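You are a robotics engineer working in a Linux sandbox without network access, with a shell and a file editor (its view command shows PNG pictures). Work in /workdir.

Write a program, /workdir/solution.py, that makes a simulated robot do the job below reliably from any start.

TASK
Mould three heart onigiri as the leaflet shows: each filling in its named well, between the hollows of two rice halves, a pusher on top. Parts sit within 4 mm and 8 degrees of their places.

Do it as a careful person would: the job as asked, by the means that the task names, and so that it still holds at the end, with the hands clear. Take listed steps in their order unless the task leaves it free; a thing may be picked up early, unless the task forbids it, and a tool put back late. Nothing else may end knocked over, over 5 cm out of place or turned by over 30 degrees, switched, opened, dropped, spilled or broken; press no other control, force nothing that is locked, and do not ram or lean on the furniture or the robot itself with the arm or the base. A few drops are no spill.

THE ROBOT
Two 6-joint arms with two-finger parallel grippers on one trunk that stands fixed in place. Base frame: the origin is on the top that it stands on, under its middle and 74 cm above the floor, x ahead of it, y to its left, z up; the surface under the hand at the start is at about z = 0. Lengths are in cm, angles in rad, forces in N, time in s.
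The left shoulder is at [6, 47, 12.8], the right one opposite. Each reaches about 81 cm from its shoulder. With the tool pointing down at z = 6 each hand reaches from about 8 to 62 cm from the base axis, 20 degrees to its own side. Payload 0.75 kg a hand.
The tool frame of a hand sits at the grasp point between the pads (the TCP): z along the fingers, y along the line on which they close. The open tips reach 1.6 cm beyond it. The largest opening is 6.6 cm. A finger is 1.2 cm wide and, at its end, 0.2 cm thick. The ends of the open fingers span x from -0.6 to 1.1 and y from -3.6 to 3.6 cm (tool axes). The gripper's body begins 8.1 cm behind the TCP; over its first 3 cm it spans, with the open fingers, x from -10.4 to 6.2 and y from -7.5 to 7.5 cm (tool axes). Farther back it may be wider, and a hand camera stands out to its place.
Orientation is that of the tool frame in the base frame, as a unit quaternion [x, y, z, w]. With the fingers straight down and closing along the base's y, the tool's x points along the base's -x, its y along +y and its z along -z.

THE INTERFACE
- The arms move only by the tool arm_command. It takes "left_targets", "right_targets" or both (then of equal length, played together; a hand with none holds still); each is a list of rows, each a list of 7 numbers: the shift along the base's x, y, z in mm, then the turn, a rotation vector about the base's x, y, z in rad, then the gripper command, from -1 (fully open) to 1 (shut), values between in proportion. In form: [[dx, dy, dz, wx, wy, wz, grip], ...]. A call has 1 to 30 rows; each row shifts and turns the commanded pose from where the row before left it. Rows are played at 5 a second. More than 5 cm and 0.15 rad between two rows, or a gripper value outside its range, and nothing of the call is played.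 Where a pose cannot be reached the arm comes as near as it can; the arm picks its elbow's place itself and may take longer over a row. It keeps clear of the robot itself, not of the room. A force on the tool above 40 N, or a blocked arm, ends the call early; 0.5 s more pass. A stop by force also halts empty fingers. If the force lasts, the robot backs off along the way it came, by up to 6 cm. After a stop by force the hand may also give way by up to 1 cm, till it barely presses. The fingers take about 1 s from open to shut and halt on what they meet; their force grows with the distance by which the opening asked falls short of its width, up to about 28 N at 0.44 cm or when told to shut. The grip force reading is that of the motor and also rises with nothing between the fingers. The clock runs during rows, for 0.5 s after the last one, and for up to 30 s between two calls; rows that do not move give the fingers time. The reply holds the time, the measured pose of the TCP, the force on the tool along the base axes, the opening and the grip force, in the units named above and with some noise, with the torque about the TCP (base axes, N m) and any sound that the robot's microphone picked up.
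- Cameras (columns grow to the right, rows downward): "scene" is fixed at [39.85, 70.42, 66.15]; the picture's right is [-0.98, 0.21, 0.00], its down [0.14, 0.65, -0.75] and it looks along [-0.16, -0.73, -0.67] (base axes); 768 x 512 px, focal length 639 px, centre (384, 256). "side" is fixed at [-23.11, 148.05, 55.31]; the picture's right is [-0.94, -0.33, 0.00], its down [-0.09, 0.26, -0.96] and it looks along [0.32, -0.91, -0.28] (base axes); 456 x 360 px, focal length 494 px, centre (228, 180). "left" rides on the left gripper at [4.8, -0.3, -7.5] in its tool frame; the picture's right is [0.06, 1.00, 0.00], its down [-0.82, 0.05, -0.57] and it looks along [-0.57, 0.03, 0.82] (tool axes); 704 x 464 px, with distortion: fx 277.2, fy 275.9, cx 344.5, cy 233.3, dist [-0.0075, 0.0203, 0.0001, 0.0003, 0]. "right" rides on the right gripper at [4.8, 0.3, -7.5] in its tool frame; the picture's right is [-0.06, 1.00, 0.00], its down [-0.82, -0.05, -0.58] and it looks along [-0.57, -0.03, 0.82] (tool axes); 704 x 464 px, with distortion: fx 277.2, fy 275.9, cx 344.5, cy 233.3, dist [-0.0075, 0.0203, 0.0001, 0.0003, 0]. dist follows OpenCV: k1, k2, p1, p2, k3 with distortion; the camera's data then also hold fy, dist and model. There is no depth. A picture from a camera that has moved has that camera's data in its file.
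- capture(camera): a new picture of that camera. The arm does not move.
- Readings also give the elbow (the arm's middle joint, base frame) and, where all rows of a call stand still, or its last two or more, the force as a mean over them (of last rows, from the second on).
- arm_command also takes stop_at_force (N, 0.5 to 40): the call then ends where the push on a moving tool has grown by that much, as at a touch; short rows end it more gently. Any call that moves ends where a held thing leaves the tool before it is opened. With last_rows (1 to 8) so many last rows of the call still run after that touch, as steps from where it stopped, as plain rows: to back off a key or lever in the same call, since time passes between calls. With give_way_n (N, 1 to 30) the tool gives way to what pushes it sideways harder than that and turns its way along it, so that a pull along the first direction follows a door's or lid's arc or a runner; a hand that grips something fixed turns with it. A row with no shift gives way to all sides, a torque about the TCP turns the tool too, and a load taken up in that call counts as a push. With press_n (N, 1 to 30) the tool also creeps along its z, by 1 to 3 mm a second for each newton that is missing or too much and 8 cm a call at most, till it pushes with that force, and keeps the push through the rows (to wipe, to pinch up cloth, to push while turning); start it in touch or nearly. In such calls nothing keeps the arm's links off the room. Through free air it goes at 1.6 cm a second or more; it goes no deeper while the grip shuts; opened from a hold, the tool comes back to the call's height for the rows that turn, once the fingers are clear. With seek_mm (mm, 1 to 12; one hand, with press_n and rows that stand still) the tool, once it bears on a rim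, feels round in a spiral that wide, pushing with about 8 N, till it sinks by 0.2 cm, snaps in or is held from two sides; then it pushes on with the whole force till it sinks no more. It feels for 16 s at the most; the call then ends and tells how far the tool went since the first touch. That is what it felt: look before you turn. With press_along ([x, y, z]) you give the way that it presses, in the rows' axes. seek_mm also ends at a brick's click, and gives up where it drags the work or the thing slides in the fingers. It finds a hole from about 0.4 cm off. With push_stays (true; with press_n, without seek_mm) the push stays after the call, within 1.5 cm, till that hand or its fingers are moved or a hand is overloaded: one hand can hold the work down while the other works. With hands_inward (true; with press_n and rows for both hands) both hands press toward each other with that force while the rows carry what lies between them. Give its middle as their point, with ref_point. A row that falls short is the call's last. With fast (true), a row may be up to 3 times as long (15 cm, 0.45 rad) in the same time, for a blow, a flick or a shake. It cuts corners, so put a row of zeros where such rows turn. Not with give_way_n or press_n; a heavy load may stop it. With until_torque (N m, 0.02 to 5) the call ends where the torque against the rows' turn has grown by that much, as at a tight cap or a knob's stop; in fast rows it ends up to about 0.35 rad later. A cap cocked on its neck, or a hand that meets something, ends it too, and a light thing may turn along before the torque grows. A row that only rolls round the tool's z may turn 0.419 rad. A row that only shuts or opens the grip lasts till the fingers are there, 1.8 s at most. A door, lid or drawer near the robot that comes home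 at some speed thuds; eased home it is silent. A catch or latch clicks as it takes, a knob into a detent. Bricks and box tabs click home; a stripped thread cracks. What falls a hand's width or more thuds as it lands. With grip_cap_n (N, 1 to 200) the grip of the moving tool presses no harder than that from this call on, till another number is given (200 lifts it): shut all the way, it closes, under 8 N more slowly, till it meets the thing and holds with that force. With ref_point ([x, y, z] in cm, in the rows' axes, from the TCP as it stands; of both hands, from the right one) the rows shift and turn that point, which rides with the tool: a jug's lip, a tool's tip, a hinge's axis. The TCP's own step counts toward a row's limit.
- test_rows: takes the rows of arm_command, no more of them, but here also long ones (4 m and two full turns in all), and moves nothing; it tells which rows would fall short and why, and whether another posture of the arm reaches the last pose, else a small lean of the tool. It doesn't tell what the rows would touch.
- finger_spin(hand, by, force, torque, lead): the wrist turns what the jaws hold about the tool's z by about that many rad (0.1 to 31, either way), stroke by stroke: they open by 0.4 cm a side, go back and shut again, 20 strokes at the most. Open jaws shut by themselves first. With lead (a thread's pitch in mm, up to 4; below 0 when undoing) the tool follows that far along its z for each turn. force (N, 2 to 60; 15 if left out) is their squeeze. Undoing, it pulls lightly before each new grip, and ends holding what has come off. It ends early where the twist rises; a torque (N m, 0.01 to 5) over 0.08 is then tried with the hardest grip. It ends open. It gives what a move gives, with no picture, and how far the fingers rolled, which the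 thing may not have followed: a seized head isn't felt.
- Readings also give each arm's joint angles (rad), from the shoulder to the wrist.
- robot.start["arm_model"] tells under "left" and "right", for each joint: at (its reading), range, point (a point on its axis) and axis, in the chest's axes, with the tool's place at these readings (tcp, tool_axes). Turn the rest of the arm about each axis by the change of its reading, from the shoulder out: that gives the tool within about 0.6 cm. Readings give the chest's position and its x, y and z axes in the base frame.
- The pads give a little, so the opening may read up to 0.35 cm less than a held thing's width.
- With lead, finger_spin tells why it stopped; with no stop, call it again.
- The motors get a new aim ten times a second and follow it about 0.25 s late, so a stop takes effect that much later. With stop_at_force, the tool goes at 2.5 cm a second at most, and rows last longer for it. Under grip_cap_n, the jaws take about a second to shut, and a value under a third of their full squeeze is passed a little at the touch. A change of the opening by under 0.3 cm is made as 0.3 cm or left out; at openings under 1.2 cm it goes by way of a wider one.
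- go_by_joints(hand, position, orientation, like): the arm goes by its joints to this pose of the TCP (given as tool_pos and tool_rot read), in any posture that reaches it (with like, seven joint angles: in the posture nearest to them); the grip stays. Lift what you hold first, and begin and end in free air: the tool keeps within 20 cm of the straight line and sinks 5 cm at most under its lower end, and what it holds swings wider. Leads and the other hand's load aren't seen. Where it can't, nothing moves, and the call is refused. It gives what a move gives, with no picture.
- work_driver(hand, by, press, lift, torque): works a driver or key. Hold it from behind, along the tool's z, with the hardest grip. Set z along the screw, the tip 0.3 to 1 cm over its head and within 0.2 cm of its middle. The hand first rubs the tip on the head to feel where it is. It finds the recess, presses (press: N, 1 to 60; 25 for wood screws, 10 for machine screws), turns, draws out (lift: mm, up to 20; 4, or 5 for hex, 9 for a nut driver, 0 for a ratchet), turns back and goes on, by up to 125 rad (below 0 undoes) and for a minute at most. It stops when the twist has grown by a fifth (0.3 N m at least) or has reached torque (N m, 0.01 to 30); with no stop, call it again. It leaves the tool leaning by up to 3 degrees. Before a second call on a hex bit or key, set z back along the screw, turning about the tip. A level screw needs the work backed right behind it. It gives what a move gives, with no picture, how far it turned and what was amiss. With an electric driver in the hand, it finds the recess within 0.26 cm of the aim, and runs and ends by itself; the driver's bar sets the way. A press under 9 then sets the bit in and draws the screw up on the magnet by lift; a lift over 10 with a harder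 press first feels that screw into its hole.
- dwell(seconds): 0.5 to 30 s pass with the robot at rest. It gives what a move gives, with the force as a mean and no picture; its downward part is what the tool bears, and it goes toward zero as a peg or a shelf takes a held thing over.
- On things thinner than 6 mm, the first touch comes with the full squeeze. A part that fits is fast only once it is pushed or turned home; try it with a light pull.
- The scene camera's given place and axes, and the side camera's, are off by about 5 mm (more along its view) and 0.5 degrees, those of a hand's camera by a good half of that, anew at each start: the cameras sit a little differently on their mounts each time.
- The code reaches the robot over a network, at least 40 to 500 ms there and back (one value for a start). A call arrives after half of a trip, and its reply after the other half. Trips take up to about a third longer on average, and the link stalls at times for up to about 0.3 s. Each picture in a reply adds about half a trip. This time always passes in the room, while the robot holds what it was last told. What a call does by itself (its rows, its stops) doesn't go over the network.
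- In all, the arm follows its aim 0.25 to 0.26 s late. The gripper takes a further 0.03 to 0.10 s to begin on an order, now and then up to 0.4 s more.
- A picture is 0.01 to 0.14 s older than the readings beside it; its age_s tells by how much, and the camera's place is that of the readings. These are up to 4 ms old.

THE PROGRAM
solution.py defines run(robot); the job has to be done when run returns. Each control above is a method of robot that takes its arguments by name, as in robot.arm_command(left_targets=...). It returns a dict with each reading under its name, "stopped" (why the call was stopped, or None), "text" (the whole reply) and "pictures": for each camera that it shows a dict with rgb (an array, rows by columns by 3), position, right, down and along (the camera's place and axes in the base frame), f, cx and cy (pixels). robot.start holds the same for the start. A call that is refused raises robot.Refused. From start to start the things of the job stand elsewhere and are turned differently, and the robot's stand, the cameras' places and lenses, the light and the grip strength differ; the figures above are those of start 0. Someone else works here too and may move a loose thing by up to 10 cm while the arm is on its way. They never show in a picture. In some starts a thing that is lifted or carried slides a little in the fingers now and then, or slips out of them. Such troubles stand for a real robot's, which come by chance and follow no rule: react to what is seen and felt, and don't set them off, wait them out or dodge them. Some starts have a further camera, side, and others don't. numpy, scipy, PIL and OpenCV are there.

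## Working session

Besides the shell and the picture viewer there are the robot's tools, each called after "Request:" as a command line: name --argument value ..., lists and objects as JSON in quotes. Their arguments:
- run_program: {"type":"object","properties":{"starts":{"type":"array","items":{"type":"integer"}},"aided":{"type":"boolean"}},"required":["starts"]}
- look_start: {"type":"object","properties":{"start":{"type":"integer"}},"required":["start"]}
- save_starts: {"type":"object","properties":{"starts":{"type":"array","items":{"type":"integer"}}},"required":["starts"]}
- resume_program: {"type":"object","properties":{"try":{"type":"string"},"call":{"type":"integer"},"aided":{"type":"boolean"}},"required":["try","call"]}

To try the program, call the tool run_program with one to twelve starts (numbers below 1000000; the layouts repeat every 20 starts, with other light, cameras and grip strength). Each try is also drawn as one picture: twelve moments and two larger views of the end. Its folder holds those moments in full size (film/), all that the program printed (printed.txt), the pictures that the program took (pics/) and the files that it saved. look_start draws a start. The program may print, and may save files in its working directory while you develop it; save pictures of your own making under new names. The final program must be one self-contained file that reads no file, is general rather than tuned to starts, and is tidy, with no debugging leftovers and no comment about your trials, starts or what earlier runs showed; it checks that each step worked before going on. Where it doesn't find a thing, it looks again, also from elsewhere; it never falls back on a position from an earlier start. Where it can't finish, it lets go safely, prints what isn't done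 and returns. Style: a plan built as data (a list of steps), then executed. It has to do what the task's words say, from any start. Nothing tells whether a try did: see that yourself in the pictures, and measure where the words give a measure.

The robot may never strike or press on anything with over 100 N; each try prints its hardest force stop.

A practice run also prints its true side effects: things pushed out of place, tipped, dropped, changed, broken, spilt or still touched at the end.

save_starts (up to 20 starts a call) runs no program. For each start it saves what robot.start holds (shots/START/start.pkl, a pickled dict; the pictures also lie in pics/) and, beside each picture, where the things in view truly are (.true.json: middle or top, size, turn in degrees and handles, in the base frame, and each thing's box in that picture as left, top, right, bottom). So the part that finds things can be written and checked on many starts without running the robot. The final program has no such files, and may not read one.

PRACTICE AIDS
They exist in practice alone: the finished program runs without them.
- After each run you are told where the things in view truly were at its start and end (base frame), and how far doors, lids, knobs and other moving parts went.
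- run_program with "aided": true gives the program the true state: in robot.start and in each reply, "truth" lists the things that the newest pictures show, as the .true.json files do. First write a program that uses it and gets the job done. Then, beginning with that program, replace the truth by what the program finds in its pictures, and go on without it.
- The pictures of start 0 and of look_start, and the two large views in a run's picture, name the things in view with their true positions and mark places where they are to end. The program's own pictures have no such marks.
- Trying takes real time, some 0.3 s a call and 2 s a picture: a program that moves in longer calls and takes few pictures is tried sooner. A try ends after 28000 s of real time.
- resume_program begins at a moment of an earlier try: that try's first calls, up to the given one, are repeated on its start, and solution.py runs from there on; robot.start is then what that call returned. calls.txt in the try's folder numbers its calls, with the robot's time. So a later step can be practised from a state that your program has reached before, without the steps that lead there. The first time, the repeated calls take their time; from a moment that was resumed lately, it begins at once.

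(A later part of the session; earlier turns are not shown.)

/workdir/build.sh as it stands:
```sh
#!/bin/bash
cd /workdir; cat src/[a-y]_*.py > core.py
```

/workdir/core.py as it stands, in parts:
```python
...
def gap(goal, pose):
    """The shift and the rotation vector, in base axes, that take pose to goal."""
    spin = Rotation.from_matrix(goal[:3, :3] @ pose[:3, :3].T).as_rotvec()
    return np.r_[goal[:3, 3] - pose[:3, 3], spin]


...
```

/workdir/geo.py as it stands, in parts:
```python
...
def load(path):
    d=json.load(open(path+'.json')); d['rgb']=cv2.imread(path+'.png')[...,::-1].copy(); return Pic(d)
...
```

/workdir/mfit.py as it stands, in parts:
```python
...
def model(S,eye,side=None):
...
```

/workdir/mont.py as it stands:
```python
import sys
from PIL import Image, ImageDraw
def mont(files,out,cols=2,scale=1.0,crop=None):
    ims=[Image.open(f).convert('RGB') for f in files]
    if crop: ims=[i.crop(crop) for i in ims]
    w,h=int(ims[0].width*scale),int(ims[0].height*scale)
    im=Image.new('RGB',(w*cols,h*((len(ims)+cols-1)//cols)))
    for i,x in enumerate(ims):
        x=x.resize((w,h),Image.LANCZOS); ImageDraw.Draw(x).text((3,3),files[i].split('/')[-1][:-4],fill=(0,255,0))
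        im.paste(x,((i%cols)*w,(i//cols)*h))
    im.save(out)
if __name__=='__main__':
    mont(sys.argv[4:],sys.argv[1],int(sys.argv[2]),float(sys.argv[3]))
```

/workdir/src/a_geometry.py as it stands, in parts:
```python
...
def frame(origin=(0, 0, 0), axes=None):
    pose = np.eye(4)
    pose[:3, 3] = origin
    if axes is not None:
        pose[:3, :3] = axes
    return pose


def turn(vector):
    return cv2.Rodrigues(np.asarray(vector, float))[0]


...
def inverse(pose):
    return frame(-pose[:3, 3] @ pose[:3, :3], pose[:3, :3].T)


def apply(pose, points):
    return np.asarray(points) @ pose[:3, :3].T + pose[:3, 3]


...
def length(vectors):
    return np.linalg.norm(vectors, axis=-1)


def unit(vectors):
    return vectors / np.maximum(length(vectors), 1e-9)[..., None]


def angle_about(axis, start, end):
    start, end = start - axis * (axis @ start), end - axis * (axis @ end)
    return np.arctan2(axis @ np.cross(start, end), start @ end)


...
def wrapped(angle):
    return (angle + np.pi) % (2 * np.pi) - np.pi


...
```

```bash
cd /workdir && cat src/c_vision.py dev.py
```

```text
# ---------------------------------------------------------------- pictures

FINGER_EDGES = np.array([[[1.70, 2.50, -3.05], [0.83, 0.17, 1.80]],
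                         [[0.83, 0.00, 1.80], [-0.22, 0.00, 1.80]],
                         [[-0.22, 0.00, 1.80], [-2.48, 0.66, -4.32]]])
FINGER_BODY = np.array([[1.7, 2.5, -3.05], [0.83, 0.17, 1.8], [0.83, 0, 1.8], [-0.22, 0, 1.8],
                        [-3.0, 0.8, -5.7], [1.5, 0.9, -7.0], [1.8, 6.0, -6.0], [2.35, 3.0, -4.1]])
EDGE_CONTRAST = 0.03


def sample(image, pixels):
    flat = np.float32(pixels).reshape(len(pixels), -1, 2)
    values = cv2.remap(image, flat, None, cv2.INTER_LINEAR, borderMode=cv2.BORDER_REPLICATE)
    return values.reshape(pixels.shape[:-1] + image.shape[2:])


def camera_pose(picture):
    axes = np.array([picture["right"], picture["down"], picture["along"]], float).T
    return frame(picture["position"], Rotation.from_matrix(axes).as_matrix())


def peaks(response, offsets):
    """The best offset of each row, the nearer ones preferred, and its response."""
    nearness = 1 - 0.4 * (offsets / offsets[-1]) ** 2
    k = np.clip((response * nearness).argmax(1), 1, len(offsets) - 2)
    a, b, c = (response[np.arange(len(k)), k + i] for i in (-1, 0, 1))
    fraction = np.clip(0.5 * (a - c) / np.minimum(a - 2 * b + c, -1e-6), -1, 1)
    return offsets[k] + fraction * (offsets[1] - offsets[0]), b


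class View:
    """One picture of a hand's camera, with the best estimate of where that hand truly was."""

    def __init__(self, picture, tool, mount, opening):
        self.rgb = cv2.GaussianBlur(np.float32(picture["rgb"]), (0, 0), 0.8)
        self.focal = np.array([picture["f"], picture.get("fy", picture["f"])])
        self.centre = np.array([picture["cx"], picture["cy"]])
        self.lens = np.array(picture.get("dist", np.zeros(5)), float)
        self.tool, self.mount, self.opening = tool, mount, opening
        r, g, b = np.log(self.rgb + 20).transpose(2, 0, 1)
        self.cues = {"pale": self.rgb.min(2) / 160, "pink": b - g, "cool": b - r, "warm": r - b,
                     "lip": g}
        self.fields = {}
        self.clear = self.clear_of_fingers()

    @property
    def camera(self):
        return self.tool @ self.mount

    def pixels(self, points):
        local = apply(inverse(self.camera), points)
        flat = np.clip(local[..., :2] / np.maximum(local[..., 2:], 0.2), -6, 6)
        x, y = flat[..., 0], flat[..., 1]
        k1, k2, p1, p2, k3 = self.lens
        r2 = np.minimum(x * x + y * y, 3.0)
        radial = 1 + r2 * (k1 + r2 * (k2 + r2 * k3))
        bent = np.stack([x * radial + 2 * p1 * x * y + p2 * (r2 + 2 * x * x),
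                         y * radial + 2 * p2 * x * y + p1 * (r2 + 2 * y * y)], -1)
        return bent * self.focal + self.centre

    def slopes(self, points, normals):
        """Pixels along each picture normal for a cm of each point along the base axes."""
        base = self.pixels(points)
        return np.stack([((self.pixels(points + 0.01 * axis) - base) * normals).sum(1) / 0.01
                         for axis in (X, Y, Z)], 1)

    def finger(self, points, sign):
        return apply(self.tool, (points + Y * self.opening / 2) * [1, sign, 1])

    def clear_of_fingers(self):
        """For each pixel, its distance from the fingers and from the picture's border."""
        free = np.zeros(self.rgb.shape[:2], np.uint8)
        free[2:-1, 1:-1] = 1
        for sign in (-1, 1):
            cv2.fillPoly(free, [np.int32(self.pixels(self.finger(FINGER_BODY, sign)))], 0)
        return cv2.distanceTransform(free, cv2.DIST_L2, 3)

    def find_mount(self):
        """Corrects the camera's place on the hand by the fingers' edges; returns the support."""
        along = np.linspace(0.1, 0.9, 24)[:, None]
        lines = [self.finger(edge, sign) for sign in (-1, 1) for edge in FINGER_EDGES]
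        points = np.vstack([a + (b - a) * along for a, b in lines])
        ahead = np.vstack([a + (b - a) * (along + 0.01) for a, b in lines])
        normals = unit(self.pixels(ahead) - self.pixels(points))[:, ::-1] * [1, -1]
        tone = np.log(self.rgb + 20)

        def contrast(pixels, across):
            return length(sample(tone, pixels + 1.5 * across) - sample(tone, pixels - 1.5 * across))

        def shift_camera(shift):
            self.mount = frame(shift @ self.tool[:3, :3]) @ self.mount

        grid = np.stack(np.meshgrid(*[np.linspace(-0.84, 0.84, 15)] * 3), -1).reshape(-1, 3)
        scores = np.minimum(contrast(self.pixels(points - grid[:, None]), normals), 0.4).sum(1)
        shift_camera(grid[scores.argmax()])
        for reach in (4, 3, 2, 2):
            offsets = np.arange(-reach, reach + 0.1, 0.5)
            profile = self.pixels(points)[:, None] + offsets[:, None] * normals[:, None]
            misses, strength = peaks(contrast(profile, normals[:, None]), offsets)
            weights = np.sqrt(np.minimum(strength, 0.5) / (1 + (3 * misses / reach) ** 2))
            slopes = self.slopes(points, normals) * weights[:, None]
            shift_camera(-np.linalg.lstsq(slopes, misses * weights, rcond=None)[0])
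        self.clear = self.clear_of_fingers()
        return np.mean((abs(misses) < 1) & (strength > 0.2))

    def silhouette(self, contour, pose):
        """The contour's outermost points in the picture, and their outward normals there."""
        rings = apply(pose, contour.rings)
        pixels = self.pixels(rings)
        outward = contour.normals @ pose[:3, :3].T
        tangent = self.pixels(rings[-1] + 0.01 * np.cross(pose[:3, 2], outward)) - pixels[-1]
        normals = unit(tangent)[:, ::-1] * [-1, 1]
        ring, index = (pixels * normals).sum(-1).argmax(0), np.arange(len(normals))
        return rings[ring, index], normals

    def solids(self, things):
        """What may hide other things: each contour's pixels and its top."""
        solids = []
        for thing in things:
            for contour in thing.shape.contours:
                if contour.cue in ("pale", "warm", None):
                    rings = apply(thing.pose, contour.rings)
                    solids.append((contour, thing, self.pixels(rings).reshape(-1, 2),
                                   rings[-1, :, 2].mean()))
        return solids

    def outline(self, thing, solids, margin=4):
        """The thing's edge points that nothing hides, as (cue, points, normals) by contour."""
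        parts, total = [], 0
        for contour in thing.shape.contours:
            if contour.cue is None:
                continue
            points, normals = self.silhouette(contour, thing.pose)
            pixels = self.pixels(points)
            shown = sample(self.clear, pixels) > margin
            total += len(shown)
            for other, owner, hull, top in solids:
                below = shown & (points[:, 2] < top - 0.2)
                if other is not contour or owner is not thing:
                    if below.any():
                        shown &= ~below | (depth_inside(hull, pixels) < -margin)
            for other in thing.shape.contours:
                if other.cue == contour.cue == "pale" and other is not contour:
                    hull = self.pixels(apply(thing.pose, other.rings)).reshape(-1, 2)
                    shown &= depth_inside(hull, pixels) < -margin
            if shown.any():
                parts.append((contour.cue, points[shown], normals[shown]))
        thing.shown = sum(len(points) for _, points, _ in parts) / total
        return parts

    def edges(self, cue, points, normals, reach):
        """How far along its normal each point's edge lies, and whether there is one."""
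        offsets = np.arange(-reach - 2.5, reach + 2.6, 0.5)
        profile = self.pixels(points)[:, None] + offsets[:, None] * normals[:, None]
        sideways = (normals[:, ::-1] * [1, -1])[:, None]
        values = sum(sample(self.cues[cue], profile + k * sideways) for k in (-1.5, 0, 1.5)) / 3
        if cue == "lip":
            response = values[:, 5:-5] - np.maximum(values[:, :-10], values[:, 10:])
        else:
            response = values[:, 2:-8] - values[:, 8:-2]
        misses, strength = peaks(response, offsets[5:-5])
        return misses, strength > EDGE_CONTRAST * (1 if cue == "lip" else 2)

    def field(self, cue):
        """A blurred and levelled map of the cue's edges, to search in."""
        if cue not in self.fields:
            image = self.cues[cue]
            if cue == "lip":
                ridge = np.maximum(image - cv2.GaussianBlur(image, (0, 0), 2.5), 0)
                field = cv2.GaussianBlur(cv2.dilate(ridge / (ridge + 0.05), None), (0, 0), 1.5)
            else:
                soft = cv2.GaussianBlur(image, (0, 0), 2.0)
                slope = -np.dstack(np.gradient(soft)[::-1])
                field = slope / (length(slope)[..., None] + 0.03)
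            field[self.clear < 3] = 0
            self.fields[cue] = np.float32(field)
        return self.fields[cue]

    def search(self, thing, others, radius, yaws=(0.0,)):
        """Slides and turns the thing on its support to where its edges suit the picture best."""
        step = max(2.5 * length(thing.at - self.camera[:3, 3]) / self.focal[0], radius / 12)
        ticks = np.arange(-round(radius / step), round(radius / step) + 1) * step
        shifts = np.stack(np.meshgrid(ticks, ticks, [0]), -1).reshape(-1, 3)
        shifts = shifts[length(shifts) <= radius + step / 2]
        start, solids, best = thing.pose, self.solids(others), (-np.inf, thing.pose)
        for yaw in yaws:
            thing.pose = start @ upright(0, 0, 0, yaw)
            scores, count = np.zeros(len(shifts)), 10
            for cue, points, normals in self.outline(thing, solids + self.solids([thing]), 0):
                values = sample(self.field(cue), self.pixels(points[::2] + shifts[:, None]))
                scores += (values if cue == "lip" else (values * normals[::2]).sum(-1)).sum(1)
                count += values.shape[1]
            scores = scores / count - 0.03 * length(shifts) / radius
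            if scores.max() > best[0]:
                best = scores.max(), frame(shifts[scores.argmax()]) @ thing.pose
        score, thing.pose = best
        return score

    def fit(self, spreads, hand_spread, others=(), reaches=(8, 5, 3, 2.5)):
        """Fits things, and the hand's height and lean, to the edges in the picture.

        A spread tells how far each of the six coordinates may plausibly be off; 0 fixes it.
        """
        things = list(spreads)
        prior = [self.tool] + [thing.pose for thing in things]
        spread = np.concatenate([hand_spread] + list(spreads.values()))
        for reach in reaches:
            solids = self.solids(things + list(others))
            rows, misses, owners = [np.zeros((0, len(spread)))], [[]], [[]]
            for k, thing in enumerate(things, start=1):
                count = 0
                for cue, points, normals in self.outline(thing, solids):
                    miss, found = self.edges(cue, points, normals, reach)
                    count += len(found)
                    points, slopes = points[found], self.slopes(points, normals)[found]
                    row = np.zeros((len(points), len(spread)))
                    row[:, :6] = -np.c_[slopes, np.cross(points - self.tool[:3, 3], slopes)]
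                    row[:, 6 * k:6 * k + 6] = np.c_[slopes, np.cross(points - thing.at, slopes)]
                    rows.append(row * spread)
                    misses.append(miss[found])
                    owners.append(np.full(len(points), k))
                thing.support = 1 / max(count, 12)
            rows, misses, owners = np.vstack(rows), np.concatenate(misses), np.concatenate(owners)
            poses = [self.tool] + [thing.pose for thing in things]
            pull = np.concatenate([gap(*pair) for pair in zip(prior, poses)])
            pull = np.divide(pull, spread, out=np.zeros_like(pull), where=spread > 0)
            step = np.zeros(len(spread))
            for scale in (reach, reach / 2, reach / 3, reach / 3):
                weighted = rows.T / (1 + ((misses - rows @ step) / scale) ** 2) / 2
                step = np.linalg.solve(weighted @ rows + np.eye(len(step)), weighted @ misses + pull)
            close = abs(misses - rows @ step) < 1.8
            step = (step * spread).reshape(-1, 6)
            self.tool = moved(self.tool, step[0])
            for k, thing in enumerate(things, start=1):
                thing.pose = moved(thing.pose, step[k])
                thing.support *= np.sum(close & (owners == k))
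        variance = np.diag(np.linalg.inv(weighted @ rows + np.eye(len(spread))))
        return (np.sqrt(variance) * spread).reshape(-1, 6)

    def spots(self, cue, radius, height, bounds, count):
        """Places on the table where the cue stands out over a patch of about that radius."""
        pitch = max(0.2, radius / 10)
        xs, ys = (np.arange(low, high, pitch) for low, high in bounds)
        places = np.stack(np.meshgrid(xs, ys, [height]), -1)[:, :, 0]
        pixels = self.pixels(places)
        values, known = sample(self.cues[cue], pixels), np.float32(sample(self.clear, pixels) > 2)

        def mean(sigma):
            weight = cv2.GaussianBlur(known, (0, 0), sigma / pitch)
            return cv2.GaussianBlur(values * known, (0, 0), sigma / pitch) / (weight + 1e-4)

        strength = (mean(0.5 * radius) - mean(1.3 * radius)) * known
        size = 2 * int(radius / pitch) + 1
        top = (strength == cv2.dilate(strength, np.ones((size, size)))) & (strength > 0.02)
        return places[top][np.argsort(-strength[top])[:count]]

import json,pickle,time
from core import *
import core
np.set_printoptions(precision=2,suppress=True,linewidth=200)
def nominal(side):
    s=1 if side=='left' else -1
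    return frame([4.78,-0.3*s,-7.48],Rotation.from_euler('xyz',[-35.1,0,90-3.42*s],degrees=True).as_matrix())
def loadpic(path):
    d=json.load(open(path+'.json')); d['rgb']=cv2.imread(path+'.png')[...,::-1].copy(); return d
def mkview(pic,side,mount=None,opening=6.6):
    return View(pic,camera_pose(pic)@inverse(nominal(side)),nominal(side) if mount is None else mount,opening)
def shape_of(n): return MOULD if 'mould' in n else TRAY if 'tray' in n else RICE if 'rice' in n else PUSHER if 'pusher' in n else FILLING if 'filling' in n else None
def true_things(truth):
    out=[]
    for t in truth:
        s=shape_of(t['name'])
        if s is None: continue
        T=Thing(t['name'],s,upright(*t['centre'][:2],t['foot_top_z'][0],deg(t['yaw']-(180 if t['tilt']>90 else 0)))); T.flip=t['tilt']>90; T.true=T.pose.copy(); out.append(T)
    return out
def truth(s): return json.load(open(f'/workdir/shots/{s%20}/pics/000_scene.true.json'))['things']
def draw(v,things,k=2,fingers=False,pic=None):
    im=cv2.resize(np.uint8(np.clip(v.rgb if pic is None else pic['rgb'],0,255)),None,fx=k,fy=k,interpolation=cv2.INTER_CUBIC); sol=v.solids(things)
    for t in things:
        for cue,P,N in v.outline(t,sol):
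            for u in v.pixels(P): cv2.circle(im,tuple(int(round(x)) for x in (u+.5)*k-.5),1,(0,255,0) if t.support>0.5 else (0,0,255),-1)
    if fingers:
        for sg in (-1,1): cv2.polylines(im,[np.int32(v.pixels(v.finger(FINGER_BODY,sg))*k)],True,(255,255,0))
    return im
def save(name,rgb): cv2.imwrite('/workdir/tmp/'+name+'.png',np.ascontiguousarray(rgb[...,::-1]))
def grid(ims,cols):
    ims=list(ims)+[np.zeros_like(ims[0])]*(-len(ims)%cols)
    return np.vstack([np.hstack(ims[i:i+cols]) for i in range(0,len(ims),cols)])
```

```bash
cd /workdir && cat arm0.py solution.py
```

```text
import numpy as np, pickle, time
from scipy.spatial.transform import Rotation as Rot
J=[0,1,3,4,5,6]
DOWN = np.array([[-1,0,0],[0,1,0],[0,0,-1.]])
def Rz(a): return Rot.from_euler('z',a,degrees=True).as_matrix()
def Ry(a): return Rot.from_euler('y',a,degrees=True).as_matrix()
def pose(p=(0,0,0),R=None):
    T=np.eye(4); T[:3,3]=p
    if R is not None: T[:3,:3]=R
    return T
def tf(T,P): return np.asarray(P)@T[:3,:3].T+T[:3,3]
def diff(A,B): return np.r_[A[:3,3]-B[:3,3],Rot.from_matrix(A[:3,:3]@B[:3,:3].T).as_rotvec()]
LOG=[]
class Arm:
    def __init__(s, robot, side):
        s.robot=robot; s.side=side; s.last=robot.start; m=robot.start['arm_model'][side]; chest=np.array(robot.start['chest position'])
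        s.at=np.array(m['at'])[J]; s.pt=np.array(m['point'])[J]+chest; s.ax=np.array(m['axis'])[J]; s.ax/=np.linalg.norm(s.ax,axis=1)[:,None]
        u,_,v=np.linalg.svd(np.array(m['tool_axes']).T); s.T0=pose(np.array(m['tcp'])+chest,u@v)
        s.qc=s.at.copy(); s.g=-1
    def fk(s,q):
        T=np.eye(4); A=[];P=[]
        for a,p,d in zip(s.ax,s.pt,q-s.at):
            A.append(T[:3,:3]@a);P.append(tf(T,p))
            R=Rot.from_rotvec(a*d).as_matrix(); T=T@pose(p-R@p,R)
        T=T@s.T0; A=np.array(A);P=np.array(P)
        return T,np.vstack([np.cross(A,T[:3,3]-P).T,A.T])
    def ik(s,T,q):
        q=q.copy()
        for i in range(100):
            F,Jm=s.fk(q); d=np.linalg.solve(Jm,diff(T,F)); q+=d*min(1,0.1/max(1e-9,abs(d).max()))
        return q
    def read(s,r):
        q=np.array(r[s.side+'_joint angles'])[J]; F,Jm=s.fk(q)
        T=pose(r[s.side+'_tool_pos'],Rot.from_quat(r[s.side+'_tool_rot']).as_matrix())
        w=1/np.array([.01]*3+[.0007]*3)
        return q+np.linalg.lstsq(np.vstack([Jm*w[:,None],np.eye(6)/.0003]),np.r_[diff(T,F)*w,np.zeros(6)],rcond=None)[0]
    def play(s,qs,tag,**kw):
        rows=[]; F=s.fk(s.qc)[0]
        for q in qs:
            G=s.fk(q)[0]; d=diff(G,F); F=G; rows.append([float(x) for x in np.r_[d[:3]*10,d[3:],s.g]])
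        s.qc=np.array(qs[-1]); t=time.time()
        for i in range(0,len(rows),30):
            r=s.robot.arm_command(**{s.side+'_targets':rows[i:i+30]},**kw)
            if r['stopped']: print('stopped',r['stopped'])
        s.rec(tag,r,time.time()-t)
    def rec(s,tag,r,dt=0):
        s.q=s.read(r); s.last=r
        LOG.append(dict(tag=tag,side=s.side,qc=s.qc.copy(),q=s.q,r=r,dt=dt))
    def goq(s,q,tag='go',n=None,**kw):
        if n is None:
            n=1
            while True:
                F=[s.fk(x)[0] for x in np.linspace(s.qc,q,n+1)]
                D=np.array([diff(a,b) for a,b in zip(F,F[1:])])
                if np.linalg.norm(D[:,:3],axis=1).max()<3.5 and np.linalg.norm(D[:,3:],axis=1).max()<0.14: break
                n+=1
        s.play(np.linspace(s.qc,q,n+1)[1:],tag,**kw)
    def look(s):
        r=s.robot.capture(camera=s.side)
        LOG[-1]['pic']=r['pictures'][s.side]; LOG[-1]['truth']=r.get('truth')
import numpy as np, pickle, time
from scipy.spatial.transform import Rotation as Rot
J=[0,1,3,4,5,6]
DOWN = np.array([[-1,0,0],[0,1,0],[0,0,-1.]])
def Rz(a): return Rot.from_euler('z',a,degrees=True).as_matrix()
def Ry(a): return Rot.from_euler('y',a,degrees=True).as_matrix()
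def pose(p=(0,0,0),R=None):
    T=np.eye(4); T[:3,3]=p
    if R is not None: T[:3,:3]=R
    return T
def tf(T,P): return np.asarray(P)@T[:3,:3].T+T[:3,3]
def diff(A,B): return np.r_[A[:3,3]-B[:3,3],Rot.from_matrix(A[:3,:3]@B[:3,:3].T).as_rotvec()]
LOG=[]
class Arm:
    def __init__(s, robot, side):
        s.robot=robot; s.side=side; s.last=robot.start; m=robot.start['arm_model'][side]; chest=np.array(robot.start['chest position'])
        s.at=np.array(m['at'])[J]; s.pt=np.array(m['point'])[J]+chest; s.ax=np.array(m['axis'])[J]; s.ax/=np.linalg.norm(s.ax,axis=1)[:,None]
        u,_,v=np.linalg.svd(np.array(m['tool_axes']).T); s.T0=pose(np.array(m['tcp'])+chest,u@v)
        s.qc=s.at.copy(); s.g=-1
    def fk(s,q):
        T=np.eye(4); A=[];P=[]
        for a,p,d in zip(s.ax,s.pt,q-s.at):
            A.append(T[:3,:3]@a);P.append(tf(T,p))
            R=Rot.from_rotvec(a*d).as_matrix(); T=T@pose(p-R@p,R)
        T=T@s.T0; A=np.array(A);P=np.array(P)
        return T,np.vstack([np.cross(A,T[:3,3]-P).T,A.T])
    def ik(s,T,q):
        q=q.copy()
        for i in range(100):
            F,Jm=s.fk(q); d=np.linalg.solve(Jm,diff(T,F)); q+=d*min(1,0.1/max(1e-9,abs(d).max()))
        return q
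    def read(s,r):
        q=np.array(r[s.side+'_joint angles'])[J]; F,Jm=s.fk(q)
        T=pose(r[s.side+'_tool_pos'],Rot.from_quat(r[s.side+'_tool_rot']).as_matrix())
        w=1/np.array([.01]*3+[.0007]*3)
        return q+np.linalg.lstsq(np.vstack([Jm*w[:,None],np.eye(6)/.0003]),np.r_[diff(T,F)*w,np.zeros(6)],rcond=None)[0]
    def play(s,qs,tag,**kw):
        rows=[]; F=s.fk(s.qc)[0]
        for q in qs:
            G=s.fk(q)[0]; d=diff(G,F); F=G; rows.append([float(x) for x in np.r_[d[:3]*10,d[3:],s.g]])
        s.qc=np.array(qs[-1]); t=time.time()
        for i in range(0,len(rows),30):
            r=s.robot.arm_command(**{s.side+'_targets':rows[i:i+30]},**kw)
            if r['stopped']: print('stopped',r['stopped'])
        s.rec(tag,r,time.time()-t)
    def rec(s,tag,r,dt=0):
        s.q=s.read(r); s.last=r
        LOG.append(dict(tag=tag,side=s.side,qc=s.qc.copy(),q=s.q,r=r,dt=dt))
    def goq(s,q,tag='go',n=None,**kw):
        if n is None:
            n=1
            while True:
                F=[s.fk(x)[0] for x in np.linspace(s.qc,q,n+1)]
                D=np.array([diff(a,b) for a,b in zip(F,F[1:])])
                if np.linalg.norm(D[:,:3],axis=1).max()<3.5 and np.linalg.norm(D[:,3:],axis=1).max()<0.14: break
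                n+=1
        s.play(np.linspace(s.qc,q,n+1)[1:],tag,**kw)
    def look(s):
        r=s.robot.capture(camera=s.side)
        LOG[-1]['pic']=r['pictures'][s.side]; LOG[-1]['truth']=r.get('truth')
def run(robot):
    t0=time.time()
    L=Arm(robot,'left'); R=Arm(robot,'right')
    L.rec('start',dict(robot.start))
    R.goq(R.ik(pose([25,-35,20],DOWN),R.qc))
    T=pose([33,-2,15],Rz(90)@Ry(25)@DOWN)
    q=L.ik(pose([31,8,20],DOWN),L.qc); L.goq(q)
    q=L.ik(T,np.r_[q[:5],2.6]); print(q)
    L.goq(q); L.look()
    L.rec('dwell',robot.dwell(seconds=1));L.rec('dwell',robot.dwell(seconds=3))
    d=np.array([2,4,-4,3,4,3])*1e-3
    for sg,n in ((1,12),(-1,20),(1,16)):
        for i in range(n):
            L.goq(L.qc+sg*d,'step')
        L.look()
        L.rec('dwell',robot.dwell(seconds=2))
    rng=np.random.default_rng(0)
    for k in range(12):
        L.goq(q+(-1)**k*d*rng.uniform(8,16),'jump',n=1+(k//4)*2)
        if k%4<2:L.look()
    for k in range(3):
        qq=q+rng.uniform(-1,1,6)*0.01
        L.play([qq+(1-i/12)*(-1)**i*d*10 for i in range(13)],'dither')
    pickle.dump(LOG,open('log.pkl','wb'))
    print(time.time()-t0)
```

```bash
cd /workdir && python mont.py tmp/m0.png 2 1 start0/pics/000_scene.png start0/pics/000_right.png start0/pics/000_left.png start0/pics/000_side.png; cat shots/0/pics/000_scene.true.json | head -c 3000; python -c "
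import pickle
s=pickle.load(open('shots/0/start.pkl','rb'));print(s['arm_model']);print(s['text'])"
```

```text
{"time_s": 0.0, "things": [{"name": "triple heart mould", "centre": [28.9, -2.5, 2.6], "size": [23.2, 10.4, 5.1], "yaw": -70.0, "tilt": 0, "foot_top_z": [0.0, 5.1], "box": [292, 197, 421, 312]}, {"name": "rice heart half", "centre": [25.5, 20.7, 1.2], "size": [5.5, 4.9, 1.6], "yaw": -90.0, "tilt": 0, "foot_top_z": [0.4, 2.0], "box": [391, 345, 431, 384]}, {"name": "rice heart half", "centre": [26.2, 30.3, 1.2], "size": [5.5, 4.9, 1.6], "yaw": 81.0, "tilt": 180, "foot_top_z": [0.4, 2.0], "box": [405, 405, 448, 451]}, {"name": "plum filling", "centre": [35.4, -22.7, 1.2], "size": [1.8, 1.7, 1.6], "yaw": -90.0, "tilt": 0, "foot_top_z": [0.4, 2.0], "box": [291, 177, 301, 187]}, {"name": "heart pusher", "centre": [27.1, -32.5, 2.2], "size": [5.5, 4.9, 3.6], "yaw": -96.0, "tilt": 0, "foot_top_z": [0.4, 4.0], "box": [320, 131, 347, 158]}, {"name": "rice heart half", "centre": [33.8, 20.1, 1.2], "size": [5.5, 4.9, 1.6], "yaw": -99.0, "tilt": 0, "foot_top_z": [0.4, 2.0], "box": [328, 352, 367, 391]}, {"name": "rice heart half", "centre": [34.5, 29.6, 1.2], "size": [5.5, 4.9, 1.6], "yaw": 88.0, "tilt": 180, "foot_top_z": [0.4, 2.0], "box": [334, 414, 378, 461]}, {"name": "salmon filling", "centre": [42.4, -22.7, 1.2], "size": [1.8, 1.7, 1.6], "yaw": -90.0, "tilt": 0, "foot_top_z": [0.4, 2.0], "box": [249, 182, 260, 193]}, {"name": "heart pusher", "centre": [35.4, -32.5, 2.2], "size": [5.5, 4.9, 3.6], "yaw": -87.0, "tilt": 0, "foot_top_z": [0.4, 4.0], "box": [276, 136, 303, 164]}, {"name": "rice heart half", "centre": [42.1, 19.5, 1.2], "size": [5.5, 4.9, 1.6], "yaw": -92.0, "tilt": 0, "foot_top_z": [0.4, 2.0], "box": [261, 360, 302, 401]}, {"name": "rice heart half", "centre":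 [42.8, 29.0, 1.2], "size": [5.5, 4.9, 1.6], "yaw": 90.0, "tilt": 180, "foot_top_z": [0.4, 2.0], "box": [261, 424, 306, 472]}, {"name": "kelp filling", "centre": [28.4, -22.7, 1.2], "size": [1.8, 1.7, 1.6], "yaw": -90.0, "tilt": 0, "foot_top_z": [0.4, 2.0], "box": [330, 172, 340, 181]}, {"name": "heart pusher", "centre": [43.7, -32.5, 2.2], "size": [5.5, 4.9, 3.6], "yaw": -83.0, "tilt": 0, "foot_top_z": [0.4, 4.0], "box": [230, 142, 258, 170]}, {"name": "teal filling tray", "centre": [35.4, -28.5, 0.7], "size": [23.0, 28.0, 1.3], "yaw": -90.0, "tilt": 0, "foot_top_z": [0.0, 1.3], "box": [212, 124, 379, 215]}, {"name": "black rice tray", "centre": [34.2, 24.9, 0.7], "size": [23.0, 28.0, 1.3], "yaw": -94.0, "tilt": 0, "foot_top_z": [0.0, 1.3], "box": [232, 321, 486, 509]}, {"name": "onigiri leaflet", "centre": [60.6, -1.5, 13.3], "size": [42.0, 19.3, 26.5], "yaw": -91.0, "tilt": 0, "foot_top_z": [0.0, 26.5], "box": [0, 62, 208, 427]}]}{'left': {'at': [1.05645, 0.35291, 0.0, 0.92014, 0.00017, 1.88112, 1.05505], 'range': [[-3.05433, 3.05433], [-1.81514, 1.22173], [0.0, 0.0], [0.03491, 3.10669], [-3.05433, 3.05433], [-1.8326, 2.19911], [-3.05433, 3.05433]], 'point': [[6.0, 47.0, -4.8], [6.0, 47.0, 0.0], [6.0, 47.0, 0.0], [13.85, 33.11, 26.1], [23.26, 16.46, 31.96], [27.96, 8.13, 34.89], [27.89, 8.25, 24.42]], 'axis': [[0.0, 0.0, -1.0], [0.8706, 0.4919, 0.0], [0.0, 0.0, 0.0], [0.8706, 0.4919, 0.0], [-0.4703, 0.8324, -0.2932], [0.8707, 0.4919, -0.0001], [0.0063, -0.0109, 0.9999]], 'slides': [False, False, False, False, False, False, False], 'tcp': [27.84, 8.35, 14.92], 'tool_axes': [[-1.0, 0.0007, 0.0055], [0.0007, 0.9999, 0.0109], [-0.0055, 0.0109, -0.9999]]}, 'right': {'at': [0.87755, 0.14294, 0.0, 1.42035, 0.00122, 1.58825, 0.88069], 'range': [[-3.05433, 3.05433], [-1.81514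, 1.22173], [0.0, 0.0], [0.03491, 3.10669], [-3.05433, 3.05433], [-1.8326, 2.19911], [-3.05433, 3.05433]], 'point': [[6.0, -47.0, -4.8], [6.0, -47.0, 0.0], [6.0, -47.0, 0.0], [12.5, -39.18, 28.85], [25.28, -23.79, 29.0], [31.67, -16.1, 29.07], [31.59, -16.17, 18.6]], 'axis': [[0.0, 0.0, 1.0], [-0.7692, 0.639, 0.0], [0.0, 0.0, 0.0], [-0.7692, 0.639, 0.0], [0.639, 0.7692, 0.0075], [-0.7692, 0.639, 0.0012], [-0.0073, -0.0069, -1.0]], 'slides': [False, False, False, False, False, False, False], 'tcp': [31.53, -16.24, 9.1], 'tool_axes': [[-1.0, 0.0038, 0.0065], [0.0038, 1.0, -0.007], [-0.0065, -0.0069, -1.0]]}}
time_s: 0.0
left_tool_pos: [27.84, 8.34, 27.71]
left_tool_rot: [0.0, 1.0, 0.005, -0.003]
left_contact_force: [0.3, -0.2, -0.1]
left_ft_torque: [0.0, 0.06, 0.01]
left_grip_width: 6.6
left_gripper_force: 0.1
left_joint angles: [1.056, 0.353, 0.0, 0.92, 0.0, 1.881, 1.056]
left_elbow: [13.8, 33.09, 38.91]
right_tool_pos: [31.55, -16.22, 21.89]
right_tool_rot: [0.002, 1.0, -0.003, -0.003]
right_contact_force: [-0.8, 0.2, -0.2]
right_ft_torque: [-0.02, 0.0, 0.03]
right_grip_width: 6.6
right_gripper_force: 0.1
right_joint angles: [0.878, 0.143, 0.0, 1.421, 0.002, 1.588, 0.881]
right_elbow: [12.51, -39.2, 41.6]
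chest position: [0.0, 0.0, 12.8]
chest axes: [[1.0, 0.0004, 0.0], [-0.0004, 1.0, 0.0], [0.0, 0.0, 1.0]]
```

View /workdir/tmp/m0.png

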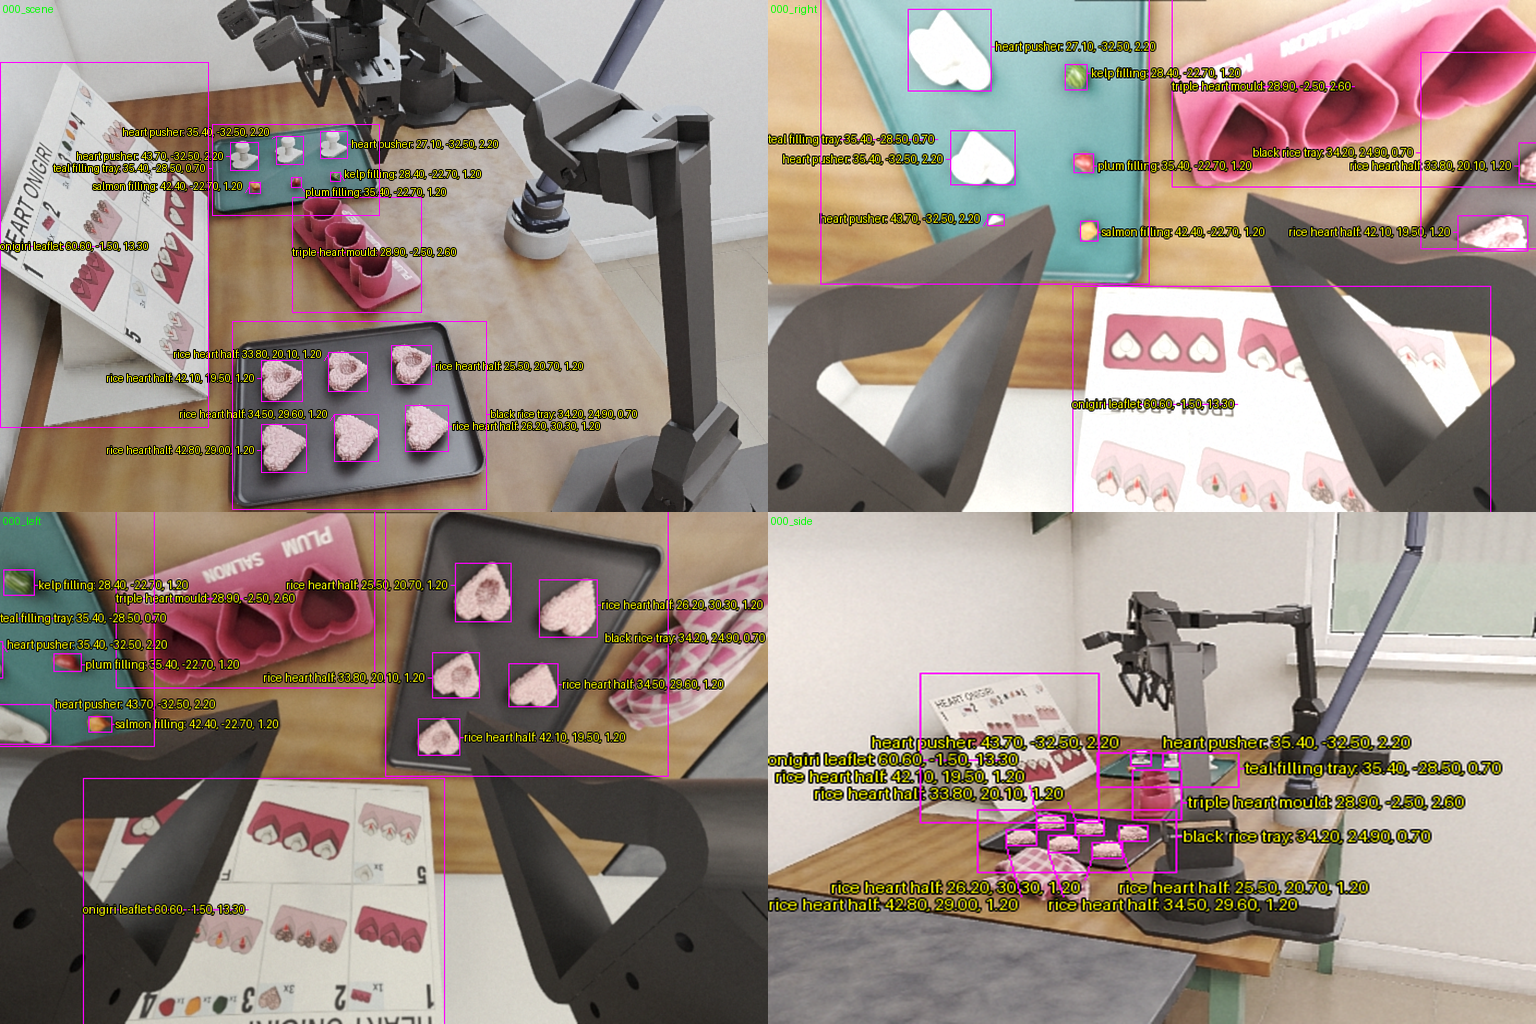

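```bash
cd /workdir && python - <<'E'
import json
for s in range(20):
    T=json.load(open(f'shots/{s}/pics/000_scene.true.json'))['things']
    d={}
    for t in T:
        d.setdefault(t['name'],[]).append(t)
    def f(n): return [(t['centre'][0],t['centre'][1],t['yaw']) for t in d.get(n,[])]
    print(s,'mould',f('triple heart mould'),'leaf',f('onigiri leaflet'),'bt',f('black rice tray'),'tt',f('teal filling tray'),'fill',f('plum filling')+f('salmon filling')+f('kelp filling'),len(T))
E
ls runs/*; ls runs/002_start0/film
```

```text
0 mould [(28.9, -2.5, -70.0)] leaf [(60.6, -1.5, -91.0)] bt [(34.2, 24.9, -94.0)] tt [(35.4, -28.5, -90.0)] fill [(35.4, -22.7, -90.0), (42.4, -22.7, -90.0), (28.4, -22.7, -90.0)] 16
1 mould [(32.5, 0.9, -150.0)] leaf [(60.6, -5.5, -89.0)] bt [(33.0, 25.6, -87.0)] tt [(34.8, -29.2, -93.0)] fill [(35.1, -23.4, -93.0), (42.1, -23.8, -93.0), (28.1, -23.1, -93.0)] 16
2 mould [(33.7, -2.8, -80.0)] leaf [(60.9, 0.5, -92.0)] bt [(34.4, 23.6, -94.0)] tt [(34.1, -29.9, -97.0)] fill [(34.8, -24.2, -97.0), (41.7, -25.0, -97.0), (27.9, -23.3, -97.0)] 16
3 mould [(31.9, -1.7, -88.0)] leaf [(60.2, -1.4, -90.0)] bt [(33.4, 24.2, -94.0)] tt [(35.4, -28.5, -90.0)] fill [(35.4, -22.7, -90.0), (42.4, -22.7, -90.0), (28.4, -22.7, -90.0)] 16
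4 mould [(28.7, -2.3, 42.0)] leaf [(61.4, -1.4, -89.0)] bt [(33.5, 24.9, -91.0)] tt [(34.6, -29.2, -88.0)] fill [(34.4, -23.4, -88.0), (41.4, -23.1, -88.0), (27.4, -23.6, -88.0)] 16
5 mould [(26.9, -2.5, -91.0)] leaf [(60.4, -1.5, -91.0)] bt [(34.2, 24.8, -84.0)] tt [(35.4, -28.5, -90.0)] fill [(35.4, -22.7, -90.0), (42.4, -22.7, -90.0), (28.4, -22.7, -90.0)] 16
6 mould [(28.7, -2.5, -96.0)] leaf [(60.5, -2.2, -91.0)] bt [(32.6, 25.3, -78.0)] tt [(35.4, -28.5, -90.0)] fill [(35.4, -22.7, -90.0), (42.4, -22.7, -90.0), (28.4, -22.7, -90.0)] 16
7 mould [(34.9, -2.8, -93.0)] leaf [(62.1, -6.4, -90.0)] bt [(33.2, 25.2, -89.0)] tt [(35.4, -28.5, -90.0)] fill [(36.5, -24.2, -54.0), (42.4, -22.7, -90.0), (28.4, -22.7, -90.0)] 16
8 mould [(31.2, -3.5, 170.0)] leaf [(61.1, -3.6, -90.0)] bt [(34.4, 24.9, -93.0)] tt [(34.7, -30.2, -89.0)] fill [(34.6, -24.4, -89.0), (41.6, -24.3, -89.0), (27.6, -24.5, -89.0)] 16
9 mould [(33.2, -1.6, -77.0)] leaf [(62.1, -2.6, -90.0)] bt [(33.1, 24.9, -92.0)] tt [(34.2, -28.6, -86.0)] fill [(33.8, -22.8, -86.0), (40.8, -22.3, -86.0), (26.8, -23.3, -86.0)] 16
10 mould [(31.7, -0.6, 15.0)] leaf [(60.9, -5.0, -93.0)] bt [(32.8, 24.7, -99.0)] tt [(35.4, -28.5, -90.0)] fill [(35.8, -23.8, 76.0), (42.4, -22.7, -90.0), (28.4, -22.7, -90.0)] 16
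11 mould [(29.6, -1.2, -88.0)] leaf [(61.0, -1.9, -92.0)] bt [(35.4, 24.5, -90.0)] tt [(33.7, -28.4, -87.0)] fill [(33.4, -22.6, -87.0), (40.4, -22.2, -87.0), (26.4, -23.0, -87.0)] 16
12 mould [(33.9, 0.9, -29.0)] leaf [(61.3, -4.4, -89.0)] bt [(34.7, 24.7, -92.0)] tt [(33.5, -28.3, -85.0)] fill [(32.9, -22.5, -85.0), (39.9, -21.9, -85.0), (25.9, -23.2, -85.0)] 16
13 mould [(29.9, -1.9, -178.0)] leaf [(61.4, -2.6, -90.0)] bt [(35.4, 24.5, -90.0)] tt [(34.2, -28.3, -87.0)] fill [(33.4, -24.1, -102.0), (40.9, -22.1, -87.0), (26.9, -22.9, -87.0)] 16
14 mould [(32.2, -3.2, -82.0)] leaf [(61.2, -2.0, -89.0)] bt [(33.5, 24.3, -85.0)] tt [(35.4, -28.5, -90.0)] fill [(35.4, -22.7, -90.0), (42.4, -22.7, -90.0), (28.4, -22.7, -90.0)] 16
15 mould [(28.1, -1.5, -82.0)] leaf [(60.9, -3.3, -88.0)] bt [(33.4, 24.7, -88.0)] tt [(35.4, -28.5, -90.0)] fill [(35.4, -22.7, -90.0), (42.4, -22.7, -90.0), (28.4, -22.7, -90.0)] 16
16 mould [(36.4, -6.2, -78.0)] leaf [(61.7, -5.7, -89.0)] bt [(35.4, 19.5, -90.0)] tt [(33.5, -33.4, -84.0)] fill [(32.9, -27.7, -84.0), (39.9, -27.0, -84.0), (25.9, -28.4, -84.0)] 16
17 mould [(36.9, -2.5, -89.0)] leaf [(61.0, 2.4, -92.0)] bt [(34.0, 25.2, -87.0)] tt [(33.8, -28.4, -87.0)] fill [(33.5, -22.6, -87.0), (40.5, -22.2, -87.0), (26.5, -23.0, -87.0)] 16
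18 mould [(32.7, -3.0, -90.0)] leaf [(60.4, -3.6, -90.0)] bt [(33.8, 25.0, -93.0)] tt [(34.4, -28.9, -95.0)] fill [(34.8, -23.2, -95.0), (41.8, -23.7, -95.0), (27.9, -22.6, -95.0)] 16
19 mould [(37.0, -0.2, -91.0)] leaf [(60.8, -1.0, -91.0)] bt [(33.7, 24.7, -90.0)] tt [(34.9, -29.0, -90.0)] fill [(34.9, -23.2, -90.0), (41.9, -23.2, -90.0), (27.9, -23.2, -90.0)] 16
runs/002_start0:
calls.txt
film
film.png
log.pkl
pics
printed.txt
solution.py

runs/003_start0:
calls.txt
film
film.png
log.pkl
pics
printed.txt
solution.py

runs/003_start3:
calls.txt
film
film.png
log.pkl
pics
printed.txt
solution.py

runs/004_start0:
calls.txt
film
film.png
log.pkl
pics
printed.txt
solution.py

runs/004_start2:
calls.txt
film
film.png
log.pkl
pics
printed.txt
solution.py

runs/004_start3:
calls.txt
film
film.png
log.pkl
pics
printed.txt
solution.py
00_0s.png
01_6s.png
02_11s.png
03_17s.png
04_22s.png
05_28s.png
06_40s.png
07_45s.png
08_51s.png
09_58s.png
10_64s.png
11_64s.png
```

```bash
cd /workdir && python mont.py tmp/m0.png 2 1 runs/002_start0/film/03_17s.png runs/002_start0/film/06_40s.png runs/002_start0/film/08_51s.png runs/004_start2/film/0[5]*.png
```

```text
(no output)
```

View /workdir/tmp/m0.png

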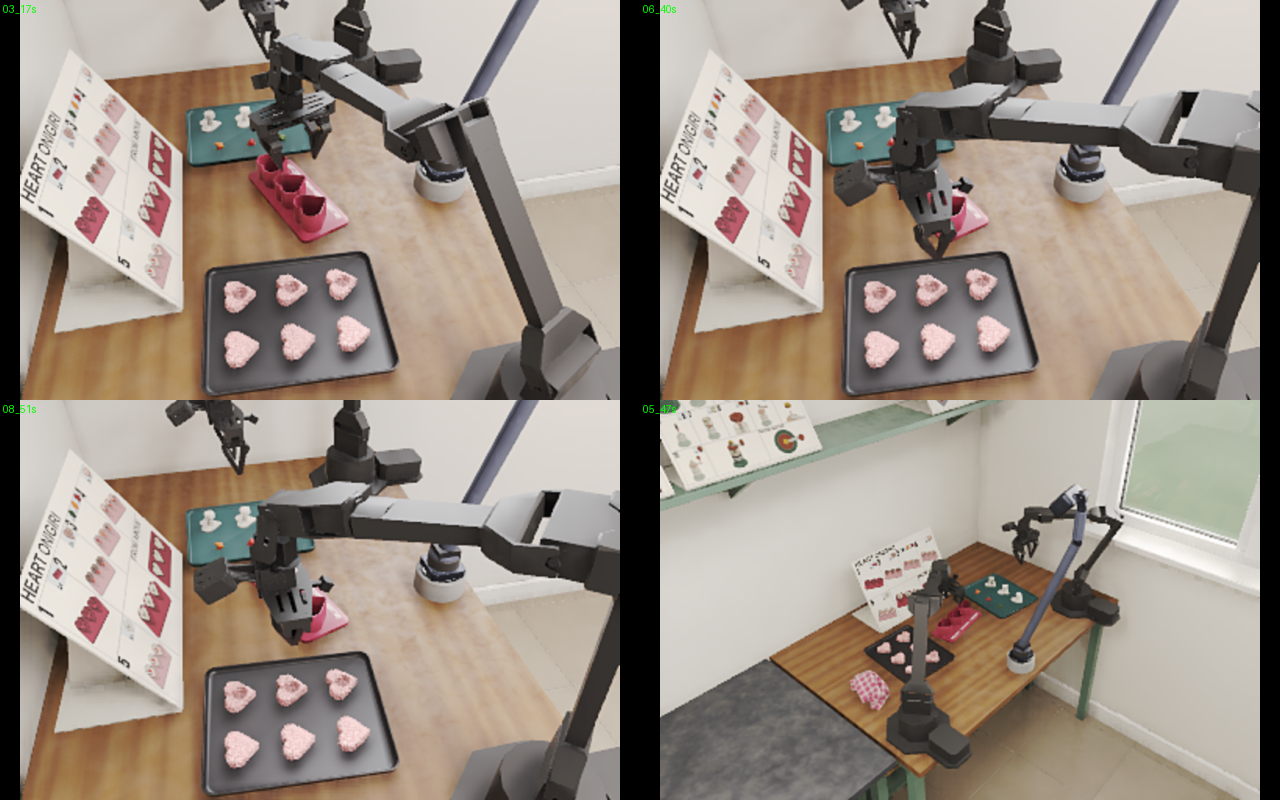

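```bash
cd /workdir && cat > src/d_chain.py <<'E'


# ---------------------------------------------------------------- kinematics

JOINTS = [0, 1, 3, 4, 5, 6]


class Chain:
    """The six joints of one arm: base, shoulder, elbow, forearm roll, wrist bend, hand roll."""

    def __init__(self, model, chest):
        self.home = np.array(model["at"])[JOINTS]
        self.limits = np.array(model["range"])[JOINTS].T
        self.points = apply(chest, np.array(model["point"])[JOINTS])
        self.axes = unit(np.array(model["axis"])[JOINTS]) @ chest[:3, :3].T
        axes = Rotation.from_matrix(np.array(model["tool_axes"]).T).as_matrix()
        self.tool = chest @ frame(model["tcp"], axes)
        self.shoulder, self.elbow, self.wrist = self.points[[1, 2, 4]]
        self.wrist_in_tool = apply(inverse(self.tool), self.wrist)

    def links(self, posture):
        pose, poses = np.eye(4), []
        for axis, point, angle in zip(self.axes, self.points, posture - self.home):
            spin = turn(axis * angle)
            pose = pose @ frame(point - spin @ point, spin)
            poses.append(pose)
        return poses

    def pose(self, posture):
        return self.links(posture)[-1] @ self.tool

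    def jacobian(self, posture):
        links = self.links(posture)
        axes = np.array([link[:3, :3] @ axis for link, axis in zip(links, self.axes)])
        points = np.array([apply(link, point) for link, point in zip(links, self.points)])
        return np.c_[np.cross(axes, (links[-1] @ self.tool)[:3, 3] - points), axes].T

    def stretch(self, pose):
        """The wrist's distance from the shoulder with the tool at this pose."""
        return length(apply(pose, self.wrist_in_tool) - self.shoulder)

    def solve(self, pose):
        """The posture for a tool pose, with the elbow up and the wrist bent down."""
        base, shoulder, elbow, roll, bend, hand = self.axes
        upper, fore = self.shoulder - self.elbow, self.wrist - self.elbow
        reach, wanted = self.wrist - self.shoulder, apply(pose, self.wrist_in_tool) - self.shoulder
        cosine = (upper @ upper + fore @ fore - wanted @ wanted) / (2 * length(upper) * length(fore))
        inner = angle_about(elbow, upper, fore)
        steps = [angle_about(base, reach, wanted), 0, np.arccos(np.clip(cosine, -1, 1))]
        steps[2] = np.sign(inner) * steps[2] - inner
        steps[1] = angle_about(shoulder, turn(elbow * steps[2]) @ fore - upper,
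                               turn(-base * steps[0]) @ wanted)
        arm = turn(base * steps[0]) @ turn(shoulder * steps[1]) @ turn(elbow * steps[2])
        rest = arm.T @ pose[:3, :3] @ self.tool[:3, :3].T
        steps.append(angle_about(roll, hand, rest @ hand))
        rest = turn(-roll * steps[3]) @ rest
        steps.append(angle_about(bend, hand, rest @ hand))
        steps.append(angle_about(hand, bend, turn(-bend * steps[4]) @ rest @ bend))
        return wrapped(self.home + steps)

    def slack(self, posture):
        """How far the nearest joint is from the end of its range."""
        return min((posture - self.limits[0]).min(), (self.limits[1] - posture).min())
E
./build.sh; cat >> dev.py <<'E'
def startpkl(s): return pickle.load(open(f'/workdir/shots/{s%20}/start.pkl','rb'))
def chain_of(st,side):
    return Chain(st['arm_model'][side],frame(st['chest position'],Rotation.from_matrix(np.array(st['chest axes']).T).as_matrix()))
E
python - <<'E'
from dev import *
np.set_printoptions(precision=4)
rng=np.random.default_rng(0)
for s in (0,3,7,12):
  st=startpkl(s)
  for side in ('left','right'):
    c=chain_of(st,side); e=[];g=[]
    for i in range(200):
        q=np.array([rng.uniform(0,1.5),rng.uniform(-.5,1),rng.uniform(.4,2),rng.uniform(-1,1),rng.uniform(.3,2),rng.uniform(-3,3)])
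        T=c.pose(q); q2=c.solve(T); e.append(abs(q-q2)); g.append(abs(gap(T,c.pose(q2))))
    print(s,side,c.home,np.median(e,0),np.median(g,0), c.wrist_in_tool, st['chest position'])
t=time.time()
for i in range(1000): c.solve(T)
print(time.time()-t)
E
```

```text
0 left [1.0564 0.3529 0.9201 0.0002 1.8811 1.0551] [0.0001 0.0002 0.0004 0.0001 0.0002 0.0002] [0.0038 0.0039 0.0039 0.     0.     0.    ] [ -0.0102  -0.0023 -19.9716] [0.0, 0.0, 12.8]
0 right [0.8776 0.1429 1.4204 0.0012 1.5882 0.8807] [0.0001 0.0001 0.0002 0.0001 0.0001 0.0002] [0.0023 0.003  0.0018 0.     0.     0.    ] [ -0.0099   0.0015 -19.971 ] [0.0, 0.0, 12.8]
3 left [ 0.9315  0.4328  0.999  -0.0003  1.7251  0.9297] [0.0001 0.0001 0.0002 0.0001 0.     0.0001] [0.0025 0.0021 0.002  0.     0.     0.    ] [ -0.0083   0.0017 -19.9723] [-0.01, -0.0, 12.81]
3 right [1.047  0.2047 1.3373 0.0007 1.6115 1.0446] [0.0001 0.0001 0.0002 0.0001 0.0001 0.0001] [0.0023 0.0026 0.0022 0.     0.     0.    ] [ -0.0143   0.0082 -19.9715] [-0.01, -0.0, 12.81]
7 left [0.9236 0.3906 1.0629 0.0002 1.7006 0.9222] [0.0001 0.0001 0.0002 0.0001 0.0001 0.0001] [0.0027 0.0028 0.0022 0.     0.     0.    ] [ -0.0122  -0.0002 -19.9716] [0.0, 0.01, 12.79]
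7 right [ 0.8966  0.2405  1.2879 -0.0003  1.6273  0.894 ] [0.0001 0.0002 0.0004 0.0001 0.0001 0.0002] [0.0037 0.0045 0.0029 0.     0.     0.    ] [ -0.0144  -0.0039 -19.9719] [0.0, 0.01, 12.79]
12 left [0.913  0.3644 0.9749 0.     1.8157 0.9121] [0.0001 0.0002 0.0003 0.0001 0.0001 0.0002] [0.0042 0.0033 0.0036 0.     0.     0.    ] [ -0.0102   0.0017 -19.9717] [0.0, 0.0, 12.79]
12 right [0.8842 0.1916 1.2223 0.0002 1.741  0.8805] [0.0001 0.0001 0.0002 0.0001 0.0001 0.0001] [0.0026 0.0025 0.0015 0.     0.     0.    ] [ -0.0065  -0.002  -19.9716] [0.0, 0.0, 12.79]
0.38828063011169434
```

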